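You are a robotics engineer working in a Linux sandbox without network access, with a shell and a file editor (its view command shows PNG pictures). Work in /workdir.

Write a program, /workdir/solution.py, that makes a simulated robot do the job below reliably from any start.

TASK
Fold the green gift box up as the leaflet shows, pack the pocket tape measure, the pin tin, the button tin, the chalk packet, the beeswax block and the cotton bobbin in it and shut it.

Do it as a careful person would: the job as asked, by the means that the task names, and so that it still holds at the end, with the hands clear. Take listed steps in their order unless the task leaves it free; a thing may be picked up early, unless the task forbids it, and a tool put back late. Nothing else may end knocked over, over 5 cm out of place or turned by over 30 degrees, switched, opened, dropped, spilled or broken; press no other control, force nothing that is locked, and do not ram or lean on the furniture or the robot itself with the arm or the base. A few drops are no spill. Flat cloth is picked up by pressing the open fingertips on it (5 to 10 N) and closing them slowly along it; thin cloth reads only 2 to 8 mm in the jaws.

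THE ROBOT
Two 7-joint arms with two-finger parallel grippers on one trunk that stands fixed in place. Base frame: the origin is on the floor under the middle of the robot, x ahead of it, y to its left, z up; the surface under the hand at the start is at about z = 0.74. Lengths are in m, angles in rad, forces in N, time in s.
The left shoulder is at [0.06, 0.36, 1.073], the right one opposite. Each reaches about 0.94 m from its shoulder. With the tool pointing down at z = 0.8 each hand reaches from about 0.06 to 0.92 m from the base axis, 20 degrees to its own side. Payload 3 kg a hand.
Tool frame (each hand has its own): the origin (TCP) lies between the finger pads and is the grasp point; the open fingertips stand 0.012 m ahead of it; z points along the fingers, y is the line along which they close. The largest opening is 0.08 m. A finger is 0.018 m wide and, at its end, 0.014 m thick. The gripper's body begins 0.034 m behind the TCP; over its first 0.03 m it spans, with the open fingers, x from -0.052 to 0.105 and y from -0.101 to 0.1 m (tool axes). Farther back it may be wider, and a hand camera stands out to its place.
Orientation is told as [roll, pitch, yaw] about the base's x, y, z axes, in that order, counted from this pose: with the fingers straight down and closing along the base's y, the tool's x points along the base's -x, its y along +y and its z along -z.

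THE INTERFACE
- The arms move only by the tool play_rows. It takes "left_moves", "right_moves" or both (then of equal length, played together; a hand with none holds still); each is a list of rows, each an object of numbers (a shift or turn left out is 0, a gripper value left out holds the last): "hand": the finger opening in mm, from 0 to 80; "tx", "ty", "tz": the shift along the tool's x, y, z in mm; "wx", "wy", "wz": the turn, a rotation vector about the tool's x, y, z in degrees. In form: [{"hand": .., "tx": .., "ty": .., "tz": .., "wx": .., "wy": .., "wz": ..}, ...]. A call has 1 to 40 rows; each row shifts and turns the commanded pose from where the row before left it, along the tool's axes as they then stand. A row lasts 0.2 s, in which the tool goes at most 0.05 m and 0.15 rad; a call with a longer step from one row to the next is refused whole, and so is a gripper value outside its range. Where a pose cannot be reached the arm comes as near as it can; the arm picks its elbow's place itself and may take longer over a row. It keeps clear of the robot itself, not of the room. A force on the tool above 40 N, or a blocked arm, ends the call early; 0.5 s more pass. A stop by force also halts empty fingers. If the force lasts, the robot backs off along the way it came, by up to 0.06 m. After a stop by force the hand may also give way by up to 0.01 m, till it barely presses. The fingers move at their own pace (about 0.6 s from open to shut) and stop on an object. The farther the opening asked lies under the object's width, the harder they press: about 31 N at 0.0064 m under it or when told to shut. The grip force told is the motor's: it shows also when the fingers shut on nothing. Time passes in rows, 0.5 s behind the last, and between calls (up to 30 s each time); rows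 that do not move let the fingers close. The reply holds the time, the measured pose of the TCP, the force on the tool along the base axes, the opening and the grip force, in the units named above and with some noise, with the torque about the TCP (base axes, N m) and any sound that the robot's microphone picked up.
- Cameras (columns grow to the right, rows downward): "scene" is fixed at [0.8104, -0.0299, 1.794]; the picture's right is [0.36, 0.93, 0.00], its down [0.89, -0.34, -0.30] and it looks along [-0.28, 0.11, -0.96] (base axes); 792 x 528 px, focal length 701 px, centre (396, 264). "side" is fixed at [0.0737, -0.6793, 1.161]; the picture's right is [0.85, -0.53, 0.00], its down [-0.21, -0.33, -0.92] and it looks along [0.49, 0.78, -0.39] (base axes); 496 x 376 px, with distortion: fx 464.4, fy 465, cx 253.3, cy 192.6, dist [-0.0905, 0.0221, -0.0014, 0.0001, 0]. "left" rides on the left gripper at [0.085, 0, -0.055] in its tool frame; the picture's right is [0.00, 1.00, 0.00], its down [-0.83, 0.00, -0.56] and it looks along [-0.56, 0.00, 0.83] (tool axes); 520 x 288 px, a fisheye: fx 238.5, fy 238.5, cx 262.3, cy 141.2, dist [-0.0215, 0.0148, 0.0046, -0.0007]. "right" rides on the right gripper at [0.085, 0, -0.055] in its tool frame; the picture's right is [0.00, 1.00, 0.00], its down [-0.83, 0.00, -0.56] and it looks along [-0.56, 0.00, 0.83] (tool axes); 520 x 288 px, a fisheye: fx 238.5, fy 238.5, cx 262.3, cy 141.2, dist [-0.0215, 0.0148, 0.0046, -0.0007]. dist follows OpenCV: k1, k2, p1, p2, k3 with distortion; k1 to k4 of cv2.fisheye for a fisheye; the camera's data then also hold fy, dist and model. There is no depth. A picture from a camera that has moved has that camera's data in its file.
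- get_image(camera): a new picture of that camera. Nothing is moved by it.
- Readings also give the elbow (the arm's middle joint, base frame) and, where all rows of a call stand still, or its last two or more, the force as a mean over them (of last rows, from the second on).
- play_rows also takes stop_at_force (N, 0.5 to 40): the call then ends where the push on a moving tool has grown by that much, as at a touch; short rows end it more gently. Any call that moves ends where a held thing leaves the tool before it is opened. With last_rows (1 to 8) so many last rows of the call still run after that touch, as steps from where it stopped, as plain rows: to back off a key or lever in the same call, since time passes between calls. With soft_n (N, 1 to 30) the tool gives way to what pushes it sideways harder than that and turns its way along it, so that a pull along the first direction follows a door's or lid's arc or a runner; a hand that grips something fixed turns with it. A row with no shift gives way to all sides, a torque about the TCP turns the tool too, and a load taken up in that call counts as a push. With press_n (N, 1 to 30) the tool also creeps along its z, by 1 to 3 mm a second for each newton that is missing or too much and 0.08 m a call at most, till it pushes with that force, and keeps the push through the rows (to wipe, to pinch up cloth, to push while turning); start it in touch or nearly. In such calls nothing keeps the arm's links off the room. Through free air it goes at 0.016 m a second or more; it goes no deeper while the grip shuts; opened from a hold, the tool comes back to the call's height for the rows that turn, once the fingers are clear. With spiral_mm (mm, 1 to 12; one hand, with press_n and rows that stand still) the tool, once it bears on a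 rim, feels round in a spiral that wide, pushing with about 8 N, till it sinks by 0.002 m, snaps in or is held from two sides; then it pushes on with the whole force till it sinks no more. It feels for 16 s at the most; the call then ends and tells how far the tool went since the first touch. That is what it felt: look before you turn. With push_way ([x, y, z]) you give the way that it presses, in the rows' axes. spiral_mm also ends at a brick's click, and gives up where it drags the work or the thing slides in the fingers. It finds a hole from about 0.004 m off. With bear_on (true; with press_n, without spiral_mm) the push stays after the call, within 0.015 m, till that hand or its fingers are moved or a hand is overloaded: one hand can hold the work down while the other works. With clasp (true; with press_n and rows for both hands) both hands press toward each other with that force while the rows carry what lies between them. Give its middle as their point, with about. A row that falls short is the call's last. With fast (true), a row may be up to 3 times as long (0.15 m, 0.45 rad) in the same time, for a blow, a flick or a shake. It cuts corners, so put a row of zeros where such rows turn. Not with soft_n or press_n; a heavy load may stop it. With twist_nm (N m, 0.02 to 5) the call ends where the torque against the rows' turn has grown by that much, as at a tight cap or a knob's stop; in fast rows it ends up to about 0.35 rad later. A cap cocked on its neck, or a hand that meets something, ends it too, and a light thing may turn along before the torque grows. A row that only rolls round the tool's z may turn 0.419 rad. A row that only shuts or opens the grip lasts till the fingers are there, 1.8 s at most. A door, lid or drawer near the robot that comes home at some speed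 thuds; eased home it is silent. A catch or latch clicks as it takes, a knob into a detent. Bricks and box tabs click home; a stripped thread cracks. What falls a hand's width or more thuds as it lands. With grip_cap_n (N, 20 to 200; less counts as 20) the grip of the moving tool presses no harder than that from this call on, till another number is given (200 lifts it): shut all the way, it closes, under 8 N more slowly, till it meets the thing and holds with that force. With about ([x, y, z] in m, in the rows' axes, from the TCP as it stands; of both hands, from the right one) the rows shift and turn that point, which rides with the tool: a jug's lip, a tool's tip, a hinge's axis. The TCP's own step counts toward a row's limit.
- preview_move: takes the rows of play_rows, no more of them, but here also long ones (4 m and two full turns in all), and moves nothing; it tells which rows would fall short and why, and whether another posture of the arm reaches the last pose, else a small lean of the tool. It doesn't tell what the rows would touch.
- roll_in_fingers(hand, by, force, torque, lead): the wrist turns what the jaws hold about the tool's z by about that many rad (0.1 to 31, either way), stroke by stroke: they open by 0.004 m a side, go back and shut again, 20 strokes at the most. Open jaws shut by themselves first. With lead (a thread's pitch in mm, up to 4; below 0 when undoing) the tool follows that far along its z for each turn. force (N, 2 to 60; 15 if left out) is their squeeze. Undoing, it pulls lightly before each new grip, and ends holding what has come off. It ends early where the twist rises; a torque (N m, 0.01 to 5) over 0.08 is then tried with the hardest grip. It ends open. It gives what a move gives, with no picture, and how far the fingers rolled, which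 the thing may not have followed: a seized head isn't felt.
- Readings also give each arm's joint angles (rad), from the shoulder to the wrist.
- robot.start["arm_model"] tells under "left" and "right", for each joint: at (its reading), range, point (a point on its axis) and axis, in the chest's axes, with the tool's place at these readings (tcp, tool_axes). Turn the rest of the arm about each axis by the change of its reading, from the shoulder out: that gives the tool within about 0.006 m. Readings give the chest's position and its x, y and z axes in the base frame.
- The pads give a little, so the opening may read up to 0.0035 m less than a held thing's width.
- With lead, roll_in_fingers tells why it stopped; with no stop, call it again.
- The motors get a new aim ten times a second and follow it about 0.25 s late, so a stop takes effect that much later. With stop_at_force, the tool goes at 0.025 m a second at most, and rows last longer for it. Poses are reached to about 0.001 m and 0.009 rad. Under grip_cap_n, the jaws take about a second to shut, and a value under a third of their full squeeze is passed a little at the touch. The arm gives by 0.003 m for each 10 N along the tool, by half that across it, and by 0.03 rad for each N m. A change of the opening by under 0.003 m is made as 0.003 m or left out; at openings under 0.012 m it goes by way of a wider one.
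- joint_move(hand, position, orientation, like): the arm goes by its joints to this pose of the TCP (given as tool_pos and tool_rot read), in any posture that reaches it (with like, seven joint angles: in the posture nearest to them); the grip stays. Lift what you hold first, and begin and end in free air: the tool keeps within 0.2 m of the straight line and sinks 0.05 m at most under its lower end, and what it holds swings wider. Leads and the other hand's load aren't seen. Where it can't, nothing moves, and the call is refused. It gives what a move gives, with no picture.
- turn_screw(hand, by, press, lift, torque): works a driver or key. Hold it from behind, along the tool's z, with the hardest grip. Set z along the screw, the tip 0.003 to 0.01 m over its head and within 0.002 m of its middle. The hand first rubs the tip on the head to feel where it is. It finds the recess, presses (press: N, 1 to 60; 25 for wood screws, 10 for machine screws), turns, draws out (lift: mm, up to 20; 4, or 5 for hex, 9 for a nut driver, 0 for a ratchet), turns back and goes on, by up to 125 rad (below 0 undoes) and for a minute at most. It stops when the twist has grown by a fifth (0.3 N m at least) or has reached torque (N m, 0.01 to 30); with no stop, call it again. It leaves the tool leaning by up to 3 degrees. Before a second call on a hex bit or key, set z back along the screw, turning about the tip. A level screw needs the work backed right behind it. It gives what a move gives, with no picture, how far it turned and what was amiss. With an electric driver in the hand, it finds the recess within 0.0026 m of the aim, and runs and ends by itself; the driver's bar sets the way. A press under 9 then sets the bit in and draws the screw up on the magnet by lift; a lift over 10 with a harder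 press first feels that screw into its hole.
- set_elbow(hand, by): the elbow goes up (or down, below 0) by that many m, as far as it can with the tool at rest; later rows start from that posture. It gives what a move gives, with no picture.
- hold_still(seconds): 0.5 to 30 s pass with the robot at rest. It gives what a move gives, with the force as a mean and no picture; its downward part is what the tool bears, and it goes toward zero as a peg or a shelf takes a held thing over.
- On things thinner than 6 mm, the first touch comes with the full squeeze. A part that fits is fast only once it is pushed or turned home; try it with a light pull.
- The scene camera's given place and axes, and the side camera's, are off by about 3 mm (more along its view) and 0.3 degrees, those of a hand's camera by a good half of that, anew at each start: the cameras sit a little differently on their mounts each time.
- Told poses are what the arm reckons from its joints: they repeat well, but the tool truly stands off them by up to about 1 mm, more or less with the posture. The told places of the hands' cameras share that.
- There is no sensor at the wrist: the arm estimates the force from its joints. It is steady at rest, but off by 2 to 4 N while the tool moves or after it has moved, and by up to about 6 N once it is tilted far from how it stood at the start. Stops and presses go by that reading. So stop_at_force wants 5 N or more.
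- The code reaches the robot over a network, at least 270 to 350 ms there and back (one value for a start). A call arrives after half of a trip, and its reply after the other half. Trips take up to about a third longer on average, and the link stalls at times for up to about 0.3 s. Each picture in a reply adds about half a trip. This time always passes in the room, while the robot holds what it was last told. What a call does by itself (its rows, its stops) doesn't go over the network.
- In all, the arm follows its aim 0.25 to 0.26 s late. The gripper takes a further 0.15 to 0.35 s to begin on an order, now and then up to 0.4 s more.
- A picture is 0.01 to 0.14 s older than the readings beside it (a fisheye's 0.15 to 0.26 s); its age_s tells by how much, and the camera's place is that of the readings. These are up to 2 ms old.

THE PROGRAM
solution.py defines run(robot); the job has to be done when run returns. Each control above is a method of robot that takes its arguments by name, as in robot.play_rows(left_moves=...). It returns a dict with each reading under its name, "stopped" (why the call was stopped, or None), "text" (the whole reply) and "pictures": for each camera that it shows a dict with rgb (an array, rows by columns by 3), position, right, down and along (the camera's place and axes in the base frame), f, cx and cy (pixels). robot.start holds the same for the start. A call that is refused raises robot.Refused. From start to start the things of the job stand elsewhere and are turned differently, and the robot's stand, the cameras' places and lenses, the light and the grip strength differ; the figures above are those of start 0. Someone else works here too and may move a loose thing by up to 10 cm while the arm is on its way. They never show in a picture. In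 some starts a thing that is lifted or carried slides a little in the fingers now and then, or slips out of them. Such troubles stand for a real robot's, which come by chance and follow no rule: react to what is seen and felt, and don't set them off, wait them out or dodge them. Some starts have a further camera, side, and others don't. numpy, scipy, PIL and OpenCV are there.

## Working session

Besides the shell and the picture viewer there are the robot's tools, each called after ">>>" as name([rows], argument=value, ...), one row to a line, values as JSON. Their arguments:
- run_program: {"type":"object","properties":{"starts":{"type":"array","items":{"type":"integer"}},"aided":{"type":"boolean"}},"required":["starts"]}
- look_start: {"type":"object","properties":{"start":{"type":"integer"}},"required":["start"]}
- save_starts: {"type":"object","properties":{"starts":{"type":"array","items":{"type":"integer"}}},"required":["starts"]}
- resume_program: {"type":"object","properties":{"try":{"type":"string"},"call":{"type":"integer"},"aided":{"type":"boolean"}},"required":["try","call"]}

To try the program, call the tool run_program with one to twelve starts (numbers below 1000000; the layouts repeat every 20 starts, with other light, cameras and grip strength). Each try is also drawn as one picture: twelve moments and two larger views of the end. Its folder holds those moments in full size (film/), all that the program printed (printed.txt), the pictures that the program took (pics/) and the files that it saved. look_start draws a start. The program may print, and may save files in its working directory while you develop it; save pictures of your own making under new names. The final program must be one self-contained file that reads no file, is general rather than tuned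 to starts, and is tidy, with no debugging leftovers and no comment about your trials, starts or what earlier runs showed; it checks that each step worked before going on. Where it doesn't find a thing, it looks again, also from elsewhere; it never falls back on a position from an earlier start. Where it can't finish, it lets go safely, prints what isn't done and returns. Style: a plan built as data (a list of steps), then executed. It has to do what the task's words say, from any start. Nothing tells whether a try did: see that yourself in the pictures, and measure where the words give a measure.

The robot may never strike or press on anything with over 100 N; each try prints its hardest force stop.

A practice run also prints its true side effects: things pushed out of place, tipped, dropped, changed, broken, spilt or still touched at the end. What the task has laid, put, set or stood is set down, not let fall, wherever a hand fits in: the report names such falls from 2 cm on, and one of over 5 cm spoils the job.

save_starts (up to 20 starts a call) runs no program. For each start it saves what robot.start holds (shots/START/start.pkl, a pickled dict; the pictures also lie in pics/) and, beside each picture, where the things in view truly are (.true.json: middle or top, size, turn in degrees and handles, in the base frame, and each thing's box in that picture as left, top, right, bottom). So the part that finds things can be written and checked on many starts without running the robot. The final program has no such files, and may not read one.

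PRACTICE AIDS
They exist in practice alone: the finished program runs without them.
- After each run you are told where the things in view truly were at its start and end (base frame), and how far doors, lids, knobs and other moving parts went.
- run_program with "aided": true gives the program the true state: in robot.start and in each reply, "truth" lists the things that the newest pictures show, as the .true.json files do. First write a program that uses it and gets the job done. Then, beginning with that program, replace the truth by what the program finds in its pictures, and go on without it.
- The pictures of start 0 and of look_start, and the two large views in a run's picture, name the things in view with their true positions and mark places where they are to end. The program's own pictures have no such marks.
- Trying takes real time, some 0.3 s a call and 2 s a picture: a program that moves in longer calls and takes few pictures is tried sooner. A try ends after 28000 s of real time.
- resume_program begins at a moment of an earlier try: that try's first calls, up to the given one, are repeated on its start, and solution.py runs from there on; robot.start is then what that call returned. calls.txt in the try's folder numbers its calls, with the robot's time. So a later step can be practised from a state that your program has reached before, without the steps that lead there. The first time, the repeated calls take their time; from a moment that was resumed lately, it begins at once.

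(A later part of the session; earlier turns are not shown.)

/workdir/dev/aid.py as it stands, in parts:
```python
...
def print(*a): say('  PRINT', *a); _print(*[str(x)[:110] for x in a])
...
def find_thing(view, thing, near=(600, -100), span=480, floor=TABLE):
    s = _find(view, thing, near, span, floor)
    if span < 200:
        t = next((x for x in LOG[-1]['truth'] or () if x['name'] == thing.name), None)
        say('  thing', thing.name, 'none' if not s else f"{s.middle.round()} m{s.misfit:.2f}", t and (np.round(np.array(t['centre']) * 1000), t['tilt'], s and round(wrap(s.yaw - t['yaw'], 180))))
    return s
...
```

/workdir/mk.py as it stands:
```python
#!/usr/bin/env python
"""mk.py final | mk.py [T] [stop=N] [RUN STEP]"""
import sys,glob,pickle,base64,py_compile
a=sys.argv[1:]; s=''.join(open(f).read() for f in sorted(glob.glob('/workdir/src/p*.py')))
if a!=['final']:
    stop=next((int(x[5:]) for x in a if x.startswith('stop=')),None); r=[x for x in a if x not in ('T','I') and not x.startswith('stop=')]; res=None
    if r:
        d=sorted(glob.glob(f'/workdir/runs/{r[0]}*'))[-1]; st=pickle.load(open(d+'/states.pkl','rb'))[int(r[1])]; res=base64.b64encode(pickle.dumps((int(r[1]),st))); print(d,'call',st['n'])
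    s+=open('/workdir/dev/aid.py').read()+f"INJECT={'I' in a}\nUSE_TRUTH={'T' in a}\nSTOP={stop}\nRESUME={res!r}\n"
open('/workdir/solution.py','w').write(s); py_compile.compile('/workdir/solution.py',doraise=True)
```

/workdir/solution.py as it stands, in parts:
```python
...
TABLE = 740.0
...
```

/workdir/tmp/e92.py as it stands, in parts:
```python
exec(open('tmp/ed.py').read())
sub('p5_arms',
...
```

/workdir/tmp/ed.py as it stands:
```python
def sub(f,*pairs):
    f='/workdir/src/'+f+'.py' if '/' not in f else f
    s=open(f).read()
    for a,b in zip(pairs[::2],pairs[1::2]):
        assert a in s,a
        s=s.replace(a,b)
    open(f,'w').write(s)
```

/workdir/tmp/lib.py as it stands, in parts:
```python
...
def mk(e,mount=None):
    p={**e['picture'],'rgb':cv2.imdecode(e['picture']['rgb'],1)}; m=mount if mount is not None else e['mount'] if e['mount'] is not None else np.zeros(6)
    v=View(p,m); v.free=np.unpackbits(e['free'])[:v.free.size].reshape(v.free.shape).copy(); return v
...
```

```bash
cd /workdir && sed -n 60,125p src/p2_model.py && sed -n 1,159p src/p3_view.py && sed -n 192,220p src/p3_view.py && cat src/p4_things.py
```

```text
    def axes(self):
        return turn(EZ, self.yaw)

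    def to_base(self, points):
        return np.asarray(points, float) @ self.axes.T + (self.x, self.y, TABLE)

    def to_box(self, points):
        return (np.asarray(points, float) - (self.x, self.y, TABLE)) @ self.axes

    def folded(self, angles):
        return replace(self, fold={**self.fold, **angles})

    def toward(self, other, share):
        x, y, yaw = np.dot((1 - share, share), [(box.x, box.y, box.yaw) for box in (self, other)])
        return replace(self, x=x, y=y, yaw=yaw)

    def frames(self):
        """For each panel, the turn and shift that take it from the flat blank to the base frame."""
        frames = {None: (self.axes, np.array([self.x, self.y, TABLE]))}
        for name, panel in PANELS.items():
            rot = turn(np.cross([*panel.out, 0], EZ), self.fold.get(name, 0))
            hinge = np.array([*panel.hinge, CARD / 2])
            parent_rot, parent_shift = frames[panel.parent]
            frames[name] = parent_rot @ rot, parent_rot @ (hinge - rot @ hinge) + parent_shift
        return frames

    def place(self, names, points):
        """Base-frame places of points of the flat blank, each riding on its named panel."""
        placed = np.empty_like(points)
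        for name, (rot, shift) in self.frames().items():
            placed[names == name] = points[names == name] @ rot.T + shift
        return placed

    def first_hit(self, eye, rays):
        """How many lengths along each ray from the eye the card is met; inf where it is not."""
        first = np.full(len(rays), np.inf)
        frames = self.frames()
        for name, panel in PANELS.items():
            rot, shift = frames[name]
            start, way = (eye - shift) @ rot, rays @ rot
            corners = np.array(panel.outline)
            sides = np.roll(corners, -1, 0) - corners
            for face in (0, CARD):
                depth = (face - start[2]) / (way[:, 2] + 1e-12)
                to = (start[:2] + depth[:, None] * way[:, :2])[:, None] - corners
                inside = (sides[:, 0] * to[..., 1] >= sides[:, 1] * to[..., 0]).all(1) & (depth > 0)
                first[inside] = np.minimum(first, depth)[inside]
        return first

    def rim(self, eye, only=PANELS, step=5):
        """Points along the panels' outlines, on the faces turned to the eye: names, points and outward ways."""
        names, points, ways = [], [], []
        frames = self.frames()
        for name in only:
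            rot, shift = frames[name]
            face = CARD if ((eye - shift) @ rot)[2] > CARD / 2 else 0
            corners = np.array([(x, y, face) for x, y in PANELS[name].outline], float)
            for a, b in zip(corners, np.roll(corners, -1, 0)):
                length = np.linalg.norm(b - a)
                for along in np.arange(3 + (length - 6) % step / 2, length - 2.9, step):
                    names.append(name)
                    points.append(a + (b - a) * along / length)
                    ways.append(np.cross((b - a) / length, EZ))
        return np.array(names), np.array(points), np.array(ways)


# ---------------------------------------------------------------- pictures

class View:
    """One picture and its camera. mount corrects the camera's told place (mm) and axes (degrees)."""

    def __init__(self, picture, mount=np.zeros(6)):
        self.picture = picture
        rgb = cv2.GaussianBlur(np.asarray(picture['rgb'], np.float32), (0, 0), 0.7)
        grey = (np.ptp(rgb, axis=2) < 0.25 * rgb.max(2)) & (rgb.max(2) > 60)
        table = np.median(rgb[grey], 0) if grey.sum() > 1000 else np.float32(128)
        red, green, blue = np.moveaxis(rgb * 128 / table, 2, 0)
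        self.hsv = cv2.cvtColor(rgb / table, cv2.COLOR_RGB2HSV)
        self.green = green - (red + blue) / 2
        self.greenness = (green - np.maximum(red, blue)) / (green + 8)
        self.is_card = np.clip((self.greenness - 0.08) / 0.12, 0, 1)
        self.free = 1 - cv2.dilate((rgb.max(2) < 6).astype(np.uint8), np.ones((5, 5)))
        self.remount(mount)

    def remount(self, mount):
        told = np.array([self.picture[k] for k in ('right', 'down', 'along')], float)
        self.eye = 1000 * np.asarray(self.picture['position']) + mount[:3] @ told
        self.axes = turn(mount[3:], 1) @ told

    def project(self, points):
        p = self.picture
        x, y, z = np.moveaxis((np.asarray(points, float) - self.eye) @ self.axes.T, -1, 0)
        if p.get('model') == 'fisheye':
            r = np.hypot(x, y) + 1e-9
            angle = np.minimum(np.arctan2(r, z), 1.5)
            scale = angle * np.polyval([*p['dist'][::-1], 1], angle ** 2) / r
            u, v = x * scale, y * scale
        else:
            u, v = x / np.maximum(z, 1), y / np.maximum(z, 1)
            if 'dist' in p:
                k1, k2, p1, p2, k3 = p['dist']
                r2 = np.minimum(u * u + v * v, 1.5)
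                scale = np.polyval([k3, k2, k1, 1], r2)
                u, v = (u * scale + 2 * p1 * u * v + p2 * (r2 + 2 * u * u),
                        v * scale + p1 * (r2 + 2 * v * v) + 2 * p2 * u * v)
        return np.stack([p['f'] * u + p['cx'], p.get('fy', p['f']) * v + p['cy']], -1)

    @staticmethod
    def sample(image, pixels, outside=0):
        return map_coordinates(image, [pixels[..., 1], pixels[..., 0]], float, order=1, cval=outside)

    def shows(self, pixels):
        return self.sample(self.free, pixels) > 0.99

    def hide(self, corners):
        """Marks what lies behind the convex body with these corners as not seen."""
        corners = np.asarray(corners)
        steps = np.linspace(0, 1, 7)[:, None, None, None]
        points = (corners[:, None] * steps + corners * (1 - steps)).reshape(-1, 3)
        points = points[(points - self.eye) @ self.axes[2] > 5]
        if len(points) > 2:
            hull = cv2.convexHull(np.clip(self.project(points), -3000, 3000).astype(np.int32))
            cv2.fillConvexPoly(self.free, hull, 0)

    def coloured(self, hue, spread, saturation):
        return (abs(wrap(self.hsv[..., 0] - hue)) < spread) & (self.hsv[..., 1] > saturation) & (self.hsv[..., 2] > 0.12)

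    def marks(self, mask, points):
        """Which of the points show in the picture within the mask."""
        return self.sample(np.float32(mask) * self.free, self.project(points)) > 0.5


def level_grid(x0, x1, y0, y1, z, step):
    xs, ys = np.meshgrid(np.arange(x0, x1, step), np.arange(y0, y1, step), indexing='ij')
    return np.stack([xs, ys, np.full(xs.shape, z)], -1).astype(float)


# ---------------------------------------------------------------- finding the box

def rim_pixels(view, box, names, points, ways):
    """Pixels of rim points, and the unit normals that lead out of their panels in the picture."""
    pixels = view.project(box.place(names, points))
    along = view.project(box.place(names, points + np.cross(EZ, ways))) - pixels
    out = view.project(box.place(names, points + ways)) - pixels
    normals = along[:, ::-1] * (1, -1) / (np.linalg.norm(along, axis=1, keepdims=True) + 1e-9)
    return pixels, normals * np.sign((normals * out).sum(1))[:, None]


def silhouette(view, box):
    """The rim points at which the card ends against what lies behind the box."""
    names, points, ways = box.rim(view.eye)
    pixels, normals = rim_pixels(view, box, names, points, ways)
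    rays = box.place(names, points) - view.eye
    across = np.cross(box.place(names, points + np.cross(EZ, ways)) - view.eye - rays, rays)
    across *= (np.linalg.norm(rays, axis=1) / view.picture['f'] / np.linalg.norm(across, axis=1))[:, None]
    across *= np.sign(((view.project(view.eye + rays + across) - pixels) * normals).sum(1))[:, None]
    keep = view.shows(pixels - 3 * normals) & view.shows(pixels + 3 * normals)
    keep &= box.first_hit(view.eye, rays - 0.3 * across) > 0.97
    keep &= np.isfinite(box.first_hit(view.eye, rays - 3 * across))
    for gap in (3, 6):
        keep &= np.isinf(box.first_hit(view.eye, rays + gap * across))
    return names[keep], points[keep], ways[keep]


def find_edges(view, pixels, normals, reach):
    """How far along each normal the green ends, in pixels; nan where it doesn't within reach."""
    steps = np.arange(-reach - 3, reach + 3.01, 0.25)
    lines = pixels[:, None] + steps[:, None] * normals[:, None]
    green, card = view.sample(view.green, lines), view.sample(view.is_card, lines)
    middle = slice(12, -12)
    fall = (green[:, 8:-16] - green[:, 16:-8]) * (card[:, :-24] > 0.6) * (card[:, 24:] < 0.4)
    best = fall.argmax(1)
    near = np.clip(best[:, None] + np.arange(-6, 7), 0, fall.shape[1] - 1)
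    weight = np.maximum(np.take_along_axis(fall, near, 1) - 0.5 * fall.max(1, keepdims=True), 0) + 1e-9
    offsets = (steps[middle][near] * weight).sum(1) / weight.sum(1)
    return np.where((fall.max(1) > 4) & (abs(offsets) < reach - 0.3), offsets, np.nan)


def fit_box(views, box, creases=(), mounts=None, reaches=(9, 6, 4, 3, 3)):
    """Fits the box's place, the named creases and, given mounts, one camera's mount to the views' edges.

    Returns the box and the share of its silhouette that was found where it should be.
    """
    guess = np.array([box.x, box.y, box.yaw, *(box.fold.get(c, 0) for c in creases),
                      *(() if mounts is None else mounts)], float)
    spread = np.array([15, 15, 5] + [12] * len(creases) + ([] if mounts is None else [1.5, 1.5, 2.5, 0.2, 0.2, 0.2]))
    prior = guess.copy()

    def state(values):
        for view in views if mounts is not None else ():
            view.remount(values[-6:])
        return replace(box, x=values[0], y=values[1], yaw=values[2]).folded(dict(zip(creases, values[3:])))

    share = 0
    for reach in reaches:
        now, matches, expected = state(guess), [], 0
        for view in views:
            names, points, ways = silhouette(view, now)
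            expected += len(names)
            pixels, normals = rim_pixels(view, now, names, points, ways)
            offsets = find_edges(view, pixels, normals, reach)
            ok = np.isfinite(offsets)
            matches.append((view, names[ok], points[ok], (pixels + offsets[:, None] * normals)[ok], normals[ok]))

        def misses(values):
            trial = state(values)
            return np.concatenate([((view.project(trial.place(names, points)) - edges) * normals).sum(1)
                                   for view, names, points, edges, normals in matches])

        miss = misses(guess)
        if len(miss) < 15:
            return box, 0
        slope = np.column_stack([(misses(guess + 0.01 * unit) - miss) / 0.01 for unit in np.eye(len(guess))])
        step = np.zeros(len(guess))
        for scale in (reach, reach / 2, reach / 3, reach / 4):
            weight = 0.15 / (1 + ((miss + slope @ step) / scale) ** 2) ** 2
            step = np.linalg.solve(slope.T @ (weight[:, None] * slope) + np.diag(spread ** -2.0),
                                   (prior - guess) / spread ** 2 - slope.T @ (weight * miss))
        guess += step
        share = (abs(miss + slope @ step) < 2).sum() / max(expected, 40)
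    if mounts is not None:
        mounts[:] = guess[-6:]
    return state(guess), share


    for way in (long_way, -long_way):
        x, y = points.mean(0) - 60 * way
        found.append(search_box(view, Box(x, y, np.degrees(np.arctan2(-way[0], way[1]))), 70, 20))
    return max(found, key=lambda pair: pair[1])[0]


def measure_crease(view, box, name, most):
    """The angle up to most at which the panel's free edges show best: as the end of the green, or as brown cut edges."""
    panel, angles = PANELS[name], np.arange(-2, most, 2)
    moving, scores = [name], []
    for other, child in PANELS.items():
        moving += [other] * (child.parent in moving)
    for angle in angles:
        trial = box.folded({name: angle})
        names, points, ways = trial.rim(view.eye, moving, 4)
        free = (points[:, :2] - panel.hinge) @ panel.out > 12
        rays = trial.place(names, points - ways) - view.eye
        pixels, normals = rim_pixels(view, trial, names, points, ways)
        seen = free & (trial.first_hit(view.eye, rays) > 0.96) & view.shows(pixels)
        inside, *edge = (view.sample(view.greenness, pixels + gap * normals) for gap in (-3, 0, 0.5, 1, 1.5, 2))
        match = np.clip((inside - np.min(edge, 0)) / 0.2, -1, 1) * view.sample(view.is_card, pixels - 3 * normals)
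        scores.append((match * seen).sum() / max(seen.sum(), 0.5 * free.sum()))
    return angles[np.argmax(scores)]




# ---------------------------------------------------------------- finding the things, the table's edge and the leaflet

@dataclass
class Thing:
    name: str
    size: tuple         # length, width and height; a round thing is as long as wide
    colour: tuple       # hue, its spread and the least saturation; None for white
    goal: tuple         # its place in the box
    grip: float         # the hand's heading in the box as it sets the thing down
    nudge: float = 0    # the last stretch toward a side wall, which is pushed: the open hand doesn't fit there
    rim: float = 0      # the width of a rim of another colour

    @property
    def round(self):
        return self.size[0] == self.size[1]

    @property
    def radius(self):
        return self.size[0] / 2 if self.round else np.hypot(*self.size[:2]) / 2


THINGS = [
    Thing('pocket tape measure', (50, 50, 18), None, (-53, -31), 90, -18),
    Thing('pin tin', (56, 38, 17), (226, 15, 0.42), (-59, 35), 90, -18),
    Thing('button tin', (45, 45, 18), (-1, 11, 0.5), (55, -33), 90, 18),
    Thing('chalk packet', (52, 40, 16), (319, 24, 0.2), (58, 36), 90, 18),
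    Thing('beeswax block', (44, 30, 18), (44, 10, 0.66), (-1, 40), 90),
    Thing('cotton bobbin', (36, 36, 19), (264, 16, 0.28), (2, -22), 0, rim=4),
]


@dataclass
class Sighting:
    middle: np.ndarray
    yaw: float          # of the long side
    misfit: float       # how far its size is from the thing's


def find_thing(view, thing, near=(600, -100), span=480, floor=TABLE):
    """The thing, lying flat at that height within span of a place; None if it doesn't show whole."""
    length, width, height = np.subtract(thing.size, (2 * thing.rim, 2 * thing.rim, 0))
    step = 1.5 if span > 200 else 0.75
    grid = level_grid(near[0] - span, near[0] + span, near[1] - span, near[1] + span, floor + height, step)
    pixels = view.project(grid)
    if thing.colour:
        mask = view.coloured(*thing.colour)
    else:
        around = cv2.medianBlur(np.uint8(np.clip(80 * view.hsv[..., 2], 0, 255)), 151) / 80
        mask = (view.hsv[..., 1] < 0.25) & (view.hsv[..., 2] > 1.3 * np.maximum(around, 0.7))
    patches = np.uint8(view.sample(np.float32(mask), pixels) > 0.5)
    patches = cv2.morphologyEx(cv2.morphologyEx(patches, cv2.MORPH_CLOSE, np.ones((3, 3))), cv2.MORPH_OPEN, np.ones((3, 3)))
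    hidden = cv2.dilate(np.uint8(~view.shows(pixels)), np.ones((3, 3)), borderType=cv2.BORDER_CONSTANT, borderValue=1)
    found = []
    for contour in cv2.findContours(patches, cv2.RETR_EXTERNAL, cv2.CHAIN_APPROX_NONE)[0]:
        columns, rows = contour[:, 0].T
        if cv2.contourArea(contour) * step ** 2 < 0.4 * length * width or hidden[rows, columns].any():
            continue
        # The patch holds the thing's top and its sides. Its footprint is where the patch, cast on the height of
        # the top, overlaps the patch cast on the height of the lowest coloured part.
        top = cv2.convexHull(np.float32(grid[rows, columns, :2]))
        depth = height if thing.colour and not thing.rim else height / 2
        foot = np.float32(top + (top - view.eye[:2]) * depth / (view.eye[2] - floor - height))
        area, footprint = cv2.intersectConvexConvex(top, foot)
        if area < 0.4 * length * width:
            continue
        middle, sides, yaw = cv2.minAreaRect(footprint)
        sides = np.add(sides, step)
        filled = area / np.prod(sides) / (0.75 if thing.round else 0.88)
        misfit = np.hypot(max(sides) / length - 1, min(sides) / width - 1) + abs(filled - 1)
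        found.append(Sighting(np.array(middle), wrap(yaw + 90 * (sides[1] > sides[0]), 180), misfit))
    best = min(found, key=lambda sighting: sighting.misfit, default=None)
    return best if best and best.misfit < 0.5 else None


def find_table_edge(views, box):
    """Points of the table's near edge, where its wooden rim begins."""
    grid = level_grid(120, box.x, -250, 600, TABLE, 3)
    points = []
    for view in views:
        wood = cv2.erode(np.uint8(view.marks(view.coloured(27, 9, 0.3), grid)), np.ones((3, 5)))
        columns = np.flatnonzero(wood.any(0))
        points += list(grid[len(grid) - 1 - wood[::-1].argmax(0)[columns], columns, :2] - (10, 0))
    return np.array(points).reshape(-1, 2)


def find_leaflet(views, box):
    """Points round the leaflet as cast on the table: round its green drawings and the dark lines near them."""
    grid = level_grid(box.x, 1100, -300, 800, TABLE, 4)
    drawings, lines = [], []
    for view in views:
        dark = cv2.morphologyEx(view.hsv[..., 2], cv2.MORPH_BLACKHAT, np.ones((5, 5))) > 0.1
        dark &= cv2.dilate(np.uint8(view.hsv[..., 1] > 0.35), np.ones((11, 11))) == 0
        green = cv2.erode(np.uint8(view.marks(view.is_card, grid)), np.ones((3, 3))) > 0
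        for found, points in ((drawings, grid[green]), (lines, grid[view.marks(dark, grid)])):
            for shift in (-15 * EX, 0 * EX, 15 * EY, -15 * EY):
                points = points[np.isinf(box.first_hit(view.eye, points + shift - view.eye))]
            found += list(points[:, :2])
    if not drawings:
        return np.zeros((0, 2))
    hull = cv2.convexHull(np.float32(drawings))
    near = [point for point in lines if cv2.pointPolygonTest(hull, tuple(point), True) > -65]
    corners = cv2.convexHull(np.float32(drawings + near))[:, 0]
    return np.linspace(corners, np.roll(corners, 1, 0), 20).reshape(-1, 2)
```

```bash
cd /workdir && cat > tmp/e93.py <<'EOF'
exec(open('tmp/ed.py').read())
sub('p4_things','span=480, floor=TABLE):','span=480):','lying flat at that height within span','lying flat on the table within span','floor + height, step','TABLE + height, step','- floor - height','- TABLE - height')
sub('/workdir/dev/aid.py','span=480, floor=TABLE):','span=480):','near, span, floor)','near, span)')
sub('/workdir/mk.py',"if a!=['final']:","import re; s=re.sub(r'\\n{4,}','\\n\\n\\n',s)\nif a!=['final']:")
EOF
python tmp/e93.py && ./mk.py final && grep -n "floor\b" solution.py | head; rm -rf tmp/src_092; cp -r src tmp/src_092; cp solution.py tmp/final_092.py; python - <<'EOF'
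import ast,builtins,re
s=open('/workdir/solution.py').read(); t=ast.parse(s)
names={n.id for n in ast.walk(t) if isinstance(n,ast.Name) and isinstance(n.ctx,ast.Load)}|{n.attr for n in ast.walk(t) if isinstance(n,ast.Attribute)}
defs={n.name for n in ast.walk(t) if isinstance(n,(ast.FunctionDef,ast.ClassDef))}|{n.id for n in ast.walk(t) if isinstance(n,ast.Name) and isinstance(n.ctx,ast.Store)}
args={a.arg for n in ast.walk(t) if isinstance(n,ast.arguments) for a in n.args+n.kwonlyargs+[x for x in (n.vararg,n.kwarg) if x]}
imps={(a.asname or a.name) for n in ast.walk(t) if isinstance(n,(ast.Import,ast.ImportFrom)) for a in n.names}
exc={n.name for n in ast.walk(t) if isinstance(n,ast.ExceptHandler)}
print('unused',(defs|imps|args)-names)
print('undefined',{n.id for n in ast.walk(t) if isinstance(n,ast.Name)}-defs-args-imps-exc-set(dir(builtins)))
print(len(s.split('\n')),max(map(len,s.split('\n'))))
EOF
python tmp/fake.py 480 120 0 | head -2
```

```text
4:The box frame has its origin under the middle of the box's floor, Y toward the lid, X across and Z up.
59:FLOOR_X, FLOOR_Y = 91.5, 81.6       # creases round the floor
79:        'floor': Panel(None, (0, 0), (0, 1), across((FLOOR_X, -FLOOR_Y), (FLOOR_X, FLOOR_Y))),
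80:        'front wall': Panel('floor', (0, -FLOOR_Y), (0, -1), across((92, -131.5), (92, -FLOOR_Y))),
83:        'back wall': Panel('floor', (0, FLOOR_Y), (0, 1), across((92, FLOOR_Y), (92, LID_Y))),
92:        panels[wall] = Panel('floor', (s * FLOOR_X, 0), (s, 0), mirrored(
1094:    The box is left free to follow the jaws, which rock as they squeeze so that the tabs ride over the floor.
1131:    """Folds the front wall over the ears and presses its two tabs into the floor's slots."""
1151:        raise Trouble('the tabs do not click into the floor')
1336:    on_floor = arms.pose(hand).pos[2] < TABLE + height + 6
unused {'run', '__init__', '_'}
undefined set()
1517 139
[480.0, 120.0, 0.0]
{'10 gap': (15, 'body', 'black'), '12 gap': (16, 'black', 'body')}
```

>>> run_program(starts=[500,502,503,505,506,507,509,512,513,515,516,518])

```text
start 500: the program ran to its end; ended at 1067 s after 460 calls; force stops 0; side effects: none; picture: runs/092_start500/film.png
truly, at the start (base frame, m): green gift box middle [0.57, 0.204, 0.741], turned -6.0 degrees; pocket tape measure middle [0.345, -0.193, 0.749], turned 38.0 degrees; green gift box inside top [0.57, 0.205, 0.743], turned -6.0 degrees; pin tin middle [0.496, -0.131, 0.748], turned -56.0 degrees; button tin middle [0.384, 0.005, 0.749], turned 121.0 degrees; chalk packet middle [0.64, -0.226, 0.748], turned -10.0 degrees; beeswax block middle [0.595, -0.056, 0.749], turned 3.0 degrees; cotton bobbin middle [0.477, -0.017, 0.749], turned 29.0 degrees; green gift box front wall middle [0.56, 0.097, 0.741], turned to -0.0 degrees (shut 90.0, open 0.0); green gift box left side middle [0.454, 0.215, 0.741], turned to 0.0 degrees (shut 90.0, open 0.0); green gift box left front ear middle [0.444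, 0.108, 0.741], turned to -0.0 degrees (shut 90.0, open 0.0); green gift box wall top middle [0.557, 0.069, 0.741], turned to -0.0 degrees (shut 90.0, open 0.0); green gift box inner wall middle [0.554, 0.041, 0.741], turned to -0.0 degrees (shut 90.0, open 0.0); green gift box back wall middle [0.58, 0.31, 0.741], turned to -0.0 degrees (shut 90.0, open 0.0); green gift box left back ear middle [0.464, 0.321, 0.741], turned to 0.0 degrees (shut 90.0, open 0.0); green gift box right side middle [0.686, 0.192, 0.741], turned to 0.0 degrees (shut 90.0, open 0.0)
truly, at the end (base frame, m): green gift box middle [0.457, 0.155, 0.741], turned 1.0 degrees; pocket tape measure middle [0.345, -0.193, 0.749], turned 38.0 degrees; green gift box inside top [0.457, 0.157, 0.743], turned 1.0 degrees; pin tin middle [0.496, -0.131, 0.748], turned -56.0 degrees; button tin middle [0.384, 0.005, 0.749], turned 121.0 degrees; chalk packet middle [0.64, -0.226, 0.748], turned -10.0 degrees; beeswax block middle [0.595, -0.056, 0.749], turned 3.0 degrees; cotton bobbin middle [0.477, -0.017, 0.749], turned 29.0 degrees; green gift box lid flap middle [0.451, 0.392, 0.901], turned to 22.1 degrees (shut 90.0, open 0.0); green gift box lid middle [0.453, 0.329, 0.828], turned to 4.1 degrees (shut 90.0, open 0.0); green gift box right lid wing middle [0.537, 0.321, 0.844], turned to 101.1 degrees (shut 90.0, open 0.0); green gift box left lid wing middle [0.369, 0.316, 0.844], turned to 98.8 degrees (shut 90.0, open 0.0); green gift box back wall middle [0.455, 0.256, 0.758], turned to 40.7 degrees (shut 90.0, open 0.0); green gift box right back ear middle [0.519, 0.238, 0.767], turned to 85.2 degrees (shut 90.0, open 0.0); green gift box left back ear middle [0.392, 0.234, 0.767],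 turned to 85.9 degrees (shut 90.0, open 0.0); green gift box wall top middle [0.459, 0.077, 0.792], turned to 84.4 degrees (shut 90.0, open 0.0)
truly, parts that move: green gift box front wall turns from 90 (shut) to 0 (open) degrees: -0 at the start, -0 to 92.1 on the way, 89.5 at the end; green gift box left side turns from 90 (shut) to 0 (open) degrees: 0 at the start, 0 to 141 on the way, 89.7 at the end; green gift box left front ear turns from 90 (shut) to 0 (open) degrees: -0 at the start, -10.2 to 139.7 on the way, 89.6 at the end; green gift box wall top turns from 90 (shut) to 0 (open) degrees: -0 at the start, -0 to 96.8 on the way, 84.4 at the end; green gift box inner wall turns from 90 (shut) to 0 (open) degrees: -0 at the start, -0 to 102 on the way, 94.8 at the end; green gift box back wall turns from 90 (shut) to 0 (open) degrees: -0 at the start, -0.8 to 40.7 on the way, 40.7 at the end; green gift box left back ear turns from 90 (shut) to 0 (open) degrees: 0 at the start, -10.4 to 145.1 on the way, 85.9 at the end; green gift box right side turns from 90 (shut) to 0 (open) degrees: 0 at the start, 0 to 140.1 on the way, 89.1 at the end
pack the pocket tape measure: the pocket tape measure cannot be picked up
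pack the pocket tape measure: the pocket tape measure cannot be picked up
pack the pocket tape measure: the pocket tape measure cannot be picked up
pack the pocket tape measure: the pocket tape measure cannot be picked up
pack the pocket tape measure: the pocket tape measure cannot be picked up
Not done: pack the pocket tape measure; pack the pin tin; pack the button tin; pack the chalk packet; pack the beeswax block; pack the cotton bobbin; shut the lid

start 502: the program ran to its end; ended at 954 s after 375 calls; force stops 0; side effects: none; picture: runs/092_start502/film.png
truly, at the start (base frame, m): green gift box middle [0.576, 0.108, 0.741], turned 1.0 degrees; pocket tape measure middle [0.693, -0.277, 0.749], turned 45.0 degrees; green gift box inside top [0.576, 0.11, 0.743], turned 1.0 degrees; pin tin middle [0.445, -0.156, 0.748], turned 139.0 degrees; button tin middle [0.591, -0.237, 0.749], turned -126.0 degrees; chalk packet middle [0.522, -0.208, 0.748], turned -87.0 degrees; beeswax block middle [0.703, -0.094, 0.749], turned -170.0 degrees; cotton bobbin middle [0.497, -0.316, 0.749], turned -149.0 degrees; green gift box left side middle [0.46, 0.107, 0.741], turned to 0.0 degrees (shut 90.0, open 0.0); green gift box left back ear middle [0.459, 0.213, 0.741], turned to 0.0 degrees (shut 90.0, open 0.0); green gift box back wall middle [0.575, 0.215, 0.741], turned to -0.0 degrees (shut 90.0, open 0.0); green gift box inner wall middle [0.578, -0.055, 0.741], turned to -0.0 degrees (shut 90.0, open 0.0); green gift box wall top middle [0.578, -0.027, 0.741], turned to -0.0 degrees (shut 90.0, open 0.0); green gift box left front ear middle [0.461, -0.001, 0.741], turned to -0.0 degrees (shut 90.0, open 0.0); green gift box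 front wall middle [0.578, 0.001, 0.741], turned to -0.0 degrees (shut 90.0, open 0.0); green gift box left lid wing middle [0.468, 0.318, 0.741], turned to 0.0 degrees (shut 90.0, open 0.0)
truly, at the end (base frame, m): green gift box middle [0.493, 0.112, 0.741], turned 7.0 degrees; pocket tape measure middle [0.445, 0.076, 0.752], turned 52.0 degrees; green gift box inside top [0.493, 0.113, 0.743], turned 7.0 degrees; pin tin middle [0.43, 0.143, 0.751], turned -83.0 degrees; button tin middle [0.549, 0.085, 0.752], turned -145.0 degrees; chalk packet middle [0.543, 0.156, 0.751], turned -82.0 degrees; beeswax block middle [0.485, 0.156, 0.752], turned -83.0 degrees; cotton bobbin middle [0.497, 0.092, 0.752], turned -142.0 degrees; green gift box wall top middle [0.503, 0.034, 0.792], turned to 82.8 degrees (shut 90.0, open 0.0); green gift box front wall middle [0.503, 0.03, 0.767], turned to 89.5 degrees (shut 90.0, open 0.0); green gift box inner wall middle [0.502, 0.038, 0.768], turned to 96.3 degrees (shut 90.0, open 0.0); green gift box lid flap middle [0.502, 0.042, 0.767], turned to 85.9 degrees (shut 90.0, open 0.0); green gift box left front ear middle [0.441, 0.026, 0.767], turned to 89.6 degrees (shut 90.0, open 0.0); green gift box right front ear middle [0.565, 0.042, 0.767], turned to 89.6 degrees (shut 90.0, open 0.0); green gift box lid middle [0.492, 0.119, 0.79], turned to 93.9 degrees (shut 90.0, open 0.0); green gift box left lid wing middle [0.406, 0.105, 0.77], turned to 89.9 degrees (shut 90.0, open 0.0)
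truly, parts that move: green gift box left side turns from 90 (shut) to 0 (open) degrees: 0 at the start, 0 to 140.6 on the way, 89.5 at the end; green gift box left back ear turns from 90 (shut) to 0 (open) degrees: 0 at the start, -9.5 to 144.6 on the way, 89.6 at the end; green gift box back wall turns from 90 (shut) to 0 (open) degrees: -0 at the start, -0.6 to 90.5 on the way, 87.6 at the end; green gift box inner wall turns from 90 (shut) to 0 (open) degrees: -0 at the start, -0 to 109 on the way, 96.3 at the end; green gift box wall top turns from 90 (shut) to 0 (open) degrees: -0 at the start, -0 to 96.9 on the way, 82.8 at the end; green gift box left front ear turns from 90 (shut) to 0 (open) degrees: -0 at the start, -9.2 to 140.8 on the way, 89.6 at the end; green gift box front wall turns from 90 (shut) to 0 (open) degrees: -0 at the start, -0 to 92.1 on the way, 89.5 at the end; green gift box left lid wing turns from 90 (shut) to 0 (open) degrees: 0 at the start, 0 to 154 on the way, 89.9 at the end
The box is folded, packed and shut.

start 503: the program ran to its end; ended at 630 s after 266 calls; force stops 5, the hardest at 44 N; side effects: none; picture: runs/092_start503/film.png
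truly, at the start (base frame, m): green gift box middle [0.625, 0.158, 0.741], turned 13.0 degrees; pocket tape measure middle [0.491, -0.087, 0.749], turned -138.0 degrees; green gift box inside top [0.625, 0.16, 0.743], turned 13.0 degrees; pin tin middle [0.487, -0.184, 0.748], turned 106.0 degrees; button tin middle [0.834, -0.129, 0.749], turned -76.0 degrees; chalk packet middle [0.72, -0.155, 0.748], turned 31.0 degrees; beeswax block middle [0.637, -0.157, 0.749], turned 89.0 degrees; cotton bobbin middle [0.629, -0.264, 0.749], turned 112.0 degrees; green gift box left side middle [0.511, 0.133, 0.741], turned to 0.0 degrees (shut 90.0, open 0.0); green gift box left front ear middle [0.535, 0.028, 0.741], turned to -0.0 degrees (shut 90.0, open 0.0); green gift box left back ear middle [0.488, 0.236, 0.741], turned to 0.0 degrees (shut 90.0, open 0.0); green gift box front wall middle [0.648, 0.054, 0.741], turned to -0.0 degrees (shut 90.0, open 0.0); green gift box wall top middle [0.655, 0.026, 0.741], turned to -0.0 degrees (shut 90.0, open 0.0); green gift box back wall middle [0.602, 0.262, 0.741], turned to -0.0 degrees (shut 90.0, open 0.0); green gift box inner wall middle [0.661, -0.001, 0.741], turned to -0.0 degrees (shut 90.0, open 0.0); green gift box left lid wing middle [0.475, 0.341, 0.741], turned to 0.0 degrees (shut 90.0, open 0.0)
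truly, at the end (base frame, m): green gift box middle [0.512, 0.191, 0.742], turned -2.0 degrees; pocket tape measure middle [0.491, -0.087, 0.749], turned -138.0 degrees; green gift box inside top [0.512, 0.193, 0.743], turned -2.0 degrees; pin tin middle [0.487, -0.184, 0.748], turned 106.0 degrees; button tin middle [0.834, -0.129, 0.749], turned -76.0 degrees; chalk packet middle [0.72, -0.155, 0.748], turned 31.0 degrees; beeswax block middle [0.637, -0.157, 0.749], turned 89.0 degrees; cotton bobbin middle [0.629, -0.264, 0.749], turned 112.0 degrees; green gift box lid flap middle [0.523, 0.496, 0.742], turned to 1.3 degrees (shut 90.0, open 0.0); green gift box left lid wing middle [0.413, 0.407, 0.742], turned to 0.1 degrees (shut 90.0, open 0.0); green gift box lid middle [0.519, 0.399, 0.741], turned to 0.0 degrees (shut 90.0, open 0.0); green gift box left back ear middle [0.421, 0.301, 0.766], turned to -0.8 degrees (shut 90.0, open 0.0); green gift box right lid wing middle [0.626, 0.399, 0.742], turned to 0.1 degrees (shut 90.0, open 0.0); green gift box back wall middle [0.516, 0.298, 0.742], turned to -0.0 degrees (shut 90.0, open 0.0); green gift box right back ear middle [0.61, 0.294, 0.766], turned to -1.0 degrees (shut 90.0, open 0.0); green gift box wall top middle [0.508, 0.078, 0.783], turned to 51.7 degrees (shut 90.0, open 0.0)
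truly, parts that move: green gift box left side turns from 90 (shut) to 0 (open) degrees: 0 at the start, 0 to 140.3 on the way, 84 at the end; green gift box left front ear turns from 90 (shut) to 0 (open) degrees: -0 at the start, -8.7 to 139.2 on the way, 82.2 at the end; green gift box left back ear turns from 90 (shut) to 0 (open) degrees: 0 at the start, -8.9 to 0 on the way, -0.8 at the end; green gift box front wall turns from 90 (shut) to 0 (open) degrees: -0 at the start, -0 to 91.9 on the way, 50 at the end; green gift box wall top turns from 90 (shut) to 0 (open) degrees: -0 at the start, -0 to 96.9 on the way, 51.7 at the end; green gift box back wall turns from 90 (shut) to 0 (open) degrees: -0 at the start, -0.5 to 1.8 on the way, -0 at the end; green gift box inner wall turns from 90 (shut) to 0 (open) degrees: -0 at the start, -0 to 110.3 on the way, 61 at the end; green gift box left lid wing turns from 90 (shut) to 0 (open) degrees: 0 at the start, 0 to 0.1 on the way, 0.1 at the end
fold the front wall over the ears: stopped in row 5 (right hand): the force on the tool passed its limit at 44 N (the readings are from after the stop); the commanded pose is now the measured one
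fold the front wall over the ears: stopped in row 5 (right hand): the force on the tool passed its limit at 42 N (the readings are from after the stop); the commanded pose is now the measured one
fold the front wall over the ears: stopped in row 6 (right hand): the force on the tool passed its limit at 44 N (the readings are from after the stop); the commanded pose is now the measured one
fold the front wall over the ears: stopped in row 4 (right hand): the force on the tool passed its limit at 40 N (the readings are from after the stop); the commanded pose is now the measured one
fold the front wall over the ears: stopped in row 5 (right hand): the force on the tool passed its limit at 43 N (the readings are from after the stop); the commanded pose is now the measured one
Not done: fold the front wall over the ears; slide the lid within reach; turn the far back ear in; turn the near back ear in; crease the near wing; crease the far wing; start the flap; raise the back wall; pack the pocket tape measure; pack the pin tin; pack the button tin; pack the chalk packet; pack the beeswax block; pack the cotton bobbin; shut the lid

start 505: the program ran to its end; ended at 975 s after 390 calls; force stops 1, the hardest at 40 N; side effects: none; picture: runs/092_start505/film.png
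truly, at the start (base frame, m): green gift box middle [0.588, 0.19, 0.741], turned -24.0 degrees; pocket tape measure middle [0.598, -0.142, 0.749], turned -120.0 degrees; green gift box inside top [0.589, 0.192, 0.743], turned -24.0 degrees; pin tin middle [0.531, -0.336, 0.748], turned 17.0 degrees; button tin middle [0.805, -0.175, 0.749], turned -117.0 degrees; chalk packet middle [0.804, -0.089, 0.748], turned -71.0 degrees; beeswax block middle [0.726, 0.011, 0.749], turned -131.0 degrees; cotton bobbin middle [0.64, -0.227, 0.749], turned -21.0 degrees; green gift box back wall middle [0.632, 0.287, 0.741], turned to -0.0 degrees (shut 90.0, open 0.0); green gift box right side middle [0.694, 0.142, 0.741], turned to 0.0 degrees (shut 90.0, open 0.0); green gift box right back ear middle [0.738, 0.239, 0.741], turned to 0.0 degrees (shut 90.0, open 0.0); green gift box front wall middle [0.544, 0.093, 0.741], turned to -0.0 degrees (shut 90.0, open 0.0); green gift box right front ear middle [0.65, 0.044, 0.741], turned to -0.0 degrees (shut 90.0, open 0.0); green gift box left side middle [0.482, 0.238, 0.741], turned to 0.0 degrees (shut 90.0, open 0.0); green gift box lid middle [0.674, 0.38, 0.741], turned to 0.0 degrees (shut 90.0, open 0.0); green gift box left back ear middle [0.526, 0.335, 0.741], turned to 0.0 degrees (shut 90.0, open 0.0)
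truly, at the end (base frame, m): green gift box middle [0.529, 0.094, 0.741], turned -2.0 degrees; pocket tape measure middle [0.477, 0.066, 0.752], turned -120.0 degrees; green gift box inside top [0.529, 0.096, 0.743], turned -2.0 degrees; pin tin middle [0.472, 0.135, 0.751], turned 88.0 degrees; button tin middle [0.571, 0.061, 0.752], turned -114.0 degrees; chalk packet middle [0.586, 0.131, 0.751], turned -92.0 degrees; beeswax block middle [0.529, 0.136, 0.752], turned -92.0 degrees; cotton bobbin middle [0.531, 0.075, 0.752], turned -10.0 degrees; green gift box wall top middle [0.526, 0.016, 0.792], turned to 85.6 degrees (shut 90.0, open 0.0); green gift box front wall middle [0.526, 0.012, 0.767], turned to 89.4 degrees (shut 90.0, open 0.0); green gift box inner wall middle [0.526, 0.019, 0.767], turned to 93.6 degrees (shut 90.0, open 0.0); green gift box lid flap middle [0.527, 0.024, 0.769], turned to 86.5 degrees (shut 90.0, open 0.0); green gift box left front ear middle [0.464, 0.018, 0.767], turned to 89.6 degrees (shut 90.0, open 0.0); green gift box right front ear middle [0.589, 0.014, 0.767], turned to 89.6 degrees (shut 90.0, open 0.0); green gift box lid middle [0.529, 0.101, 0.79], turned to 93.2 degrees (shut 90.0, open 0.0); green gift box left lid wing middle [0.445, 0.101, 0.771], turned to 97.9 degrees (shut 90.0, open 0.0)
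truly, parts that move: green gift box back wall turns from 90 (shut) to 0 (open) degrees: -0 at the start, -0.4 to 90.5 on the way, 87.5 at the end; green gift box right side turns from 90 (shut) to 0 (open) degrees: 0 at the start, 0 to 140.1 on the way, 89.4 at the end; green gift box right back ear turns from 90 (shut) to 0 (open) degrees: 0 at the start, -8.4 to 143 on the way, 89.5 at the end; green gift box front wall turns from 90 (shut) to 0 (open) degrees: -0 at the start, -0 to 91.9 on the way, 89.4 at the end; green gift box right front ear turns from 90 (shut) to 0 (open) degrees: -0 at the start, -8.2 to 140 on the way, 89.6 at the end; green gift box left side turns from 90 (shut) to 0 (open) degrees: 0 at the start, -1.4 to 140.2 on the way, 89.4 at the end; green gift box lid turns from 90 (shut) to 0 (open) degrees: 0 at the start, 0 to 93.2 on the way, 93.2 at the end; green gift box left back ear turns from 90 (shut) to 0 (open) degrees: 0 at the start, -8.7 to 143.5 on the way, 89.4 at the end
turn the near front ear in: stopped in row 14 (right hand): the force on the tool passed its limit at 40 N (the readings are from after the stop); the commanded pose is now the measured one
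The box is folded, packed and shut.

start 506: the program ran to its end; ended at 1213 s after 492 calls; force stops 0; side effects: none; picture: runs/092_start506/film.png
truly, at the start (base frame, m): green gift box middle [0.466, 0.037, 0.741], turned 12.0 degrees; pocket tape measure middle [0.6, -0.256, 0.749], turned 162.0 degrees; green gift box inside top [0.466, 0.039, 0.743], turned 12.0 degrees; pin tin middle [0.304, -0.157, 0.748], turned -22.0 degrees; button tin middle [0.35, -0.27, 0.749], turned 56.0 degrees; chalk packet middle [0.502, -0.253, 0.748], turned 55.0 degrees; beeswax block middle [0.417, -0.348, 0.749], turned 55.0 degrees; cotton bobbin middle [0.514, -0.385, 0.749], turned 59.0 degrees; green gift box right side middle [0.581, 0.062, 0.741], turned to 0.0 degrees (shut 90.0, open 0.0); green gift box right front ear middle [0.603, -0.043, 0.741], turned to -0.0 degrees (shut 90.0, open 0.0); green gift box front wall middle [0.489, -0.067, 0.741], turned to -0.0 degrees (shut 90.0, open 0.0); green gift box wall top middle [0.495, -0.095, 0.741], turned to -0.0 degrees (shut 90.0, open 0.0); green gift box inner wall middle [0.501, -0.122, 0.741], turned to -0.0 degrees (shut 90.0, open 0.0); green gift box right back ear middle [0.558, 0.166, 0.741], turned to 0.0 degrees (shut 90.0, open 0.0); leaflet middle [0.759, 0.191, 0.873], turned -79.0 degrees; green gift box back wall middle [0.444, 0.142, 0.741], turned to -0.0 degrees (shut 90.0, open 0.0)
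truly, at the end (base frame, m): green gift box middle [0.43, -0.011, 0.742], turned -3.0 degrees; pocket tape measure middle [0.6, -0.256, 0.749], turned 162.0 degrees; green gift box inside top [0.43, -0.009, 0.743], turned -3.0 degrees; pin tin middle [0.303, -0.161, 0.748], turned -27.0 degrees; button tin middle [0.35, -0.27, 0.749], turned 56.0 degrees; chalk packet middle [0.502, -0.253, 0.748], turned 55.0 degrees; beeswax block middle [0.417, -0.348, 0.749], turned 55.0 degrees; cotton bobbin middle [0.514, -0.385, 0.749], turned 59.0 degrees; green gift box inner wall middle [0.421, -0.17, 0.767], turned to 1.2 degrees (shut 90.0, open 0.0); green gift box wall top middle [0.422, -0.144, 0.754], turned to 11.3 degrees (shut 90.0, open 0.0); green gift box right front ear middle [0.494, -0.098, 0.772], turned to 80.4 degrees (shut 90.0, open 0.0); green gift box front wall middle [0.424, -0.117, 0.747], turned to 13.3 degrees (shut 90.0, open 0.0); green gift box left front ear middle [0.356, -0.091, 0.772], turned to 78.9 degrees (shut 90.0, open 0.0); green gift box right side middle [0.527, -0.017, 0.766], turned to 76.9 degrees (shut 90.0, open 0.0); green gift box lid flap middle [0.447, 0.294, 0.742], turned to 0.0 degrees (shut 90.0, open 0.0); green gift box left side middle [0.333, -0.006, 0.766], turned to 77.6 degrees (shut 90.0, open 0.0)
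truly, parts that move: green gift box right side turns from 90 (shut) to 0 (open) degrees: 0 at the start, 0 to 139.2 on the way, 76.9 at the end; green gift box right front ear turns from 90 (shut) to 0 (open) degrees: -0 at the start, -6.7 to 140.4 on the way, 80.4 at the end; green gift box front wall turns from 90 (shut) to 0 (open) degrees: -0 at the start, -0 to 57.3 on the way, 13.3 at the end; green gift box wall top turns from 90 (shut) to 0 (open) degrees: -0 at the start, -0 to 25.3 on the way, 11.3 at the end; green gift box inner wall turns from 90 (shut) to 0 (open) degrees: -0 at the start, -0.2 to 14.3 on the way, 1.2 at the end; green gift box right back ear turns from 90 (shut) to 0 (open) degrees: 0 at the start, -6.7 to 0 on the way, -0.8 at the end; green gift box back wall turns from 90 (shut) to 0 (open) degrees: -0 at the start, -0.3 to -0 on the way, -0.1 at the end; green gift box left back ear turns from 90 (shut) to 0 (open) degrees: 0 at the start, -9 to 0 on the way, -0.8 at the end
fold the front wall over the ears: the tabs do not click into the floor
fold the front wall over the ears: the tabs do not click into the floor
fold the front wall over the ears: the tabs do not click into the floor
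fold the front wall over the ears: the tabs do not click into the floor
fold the front wall over the ears: the tabs do not click into the floor
Not done: fold the front wall over the ears; slide the lid within reach; turn the far back ear in; turn the near back ear in; crease the near wing; crease the far wing; start the flap; raise the back wall; pack the pocket tape measure; pack the pin tin; pack the button tin; pack the chalk packet; pack the beeswax block; pack the cotton bobbin; shut the lid

start 507: the program ran to its end; ended at 933 s after 362 calls; force stops 0; side effects: none; picture: runs/092_start507/film.png
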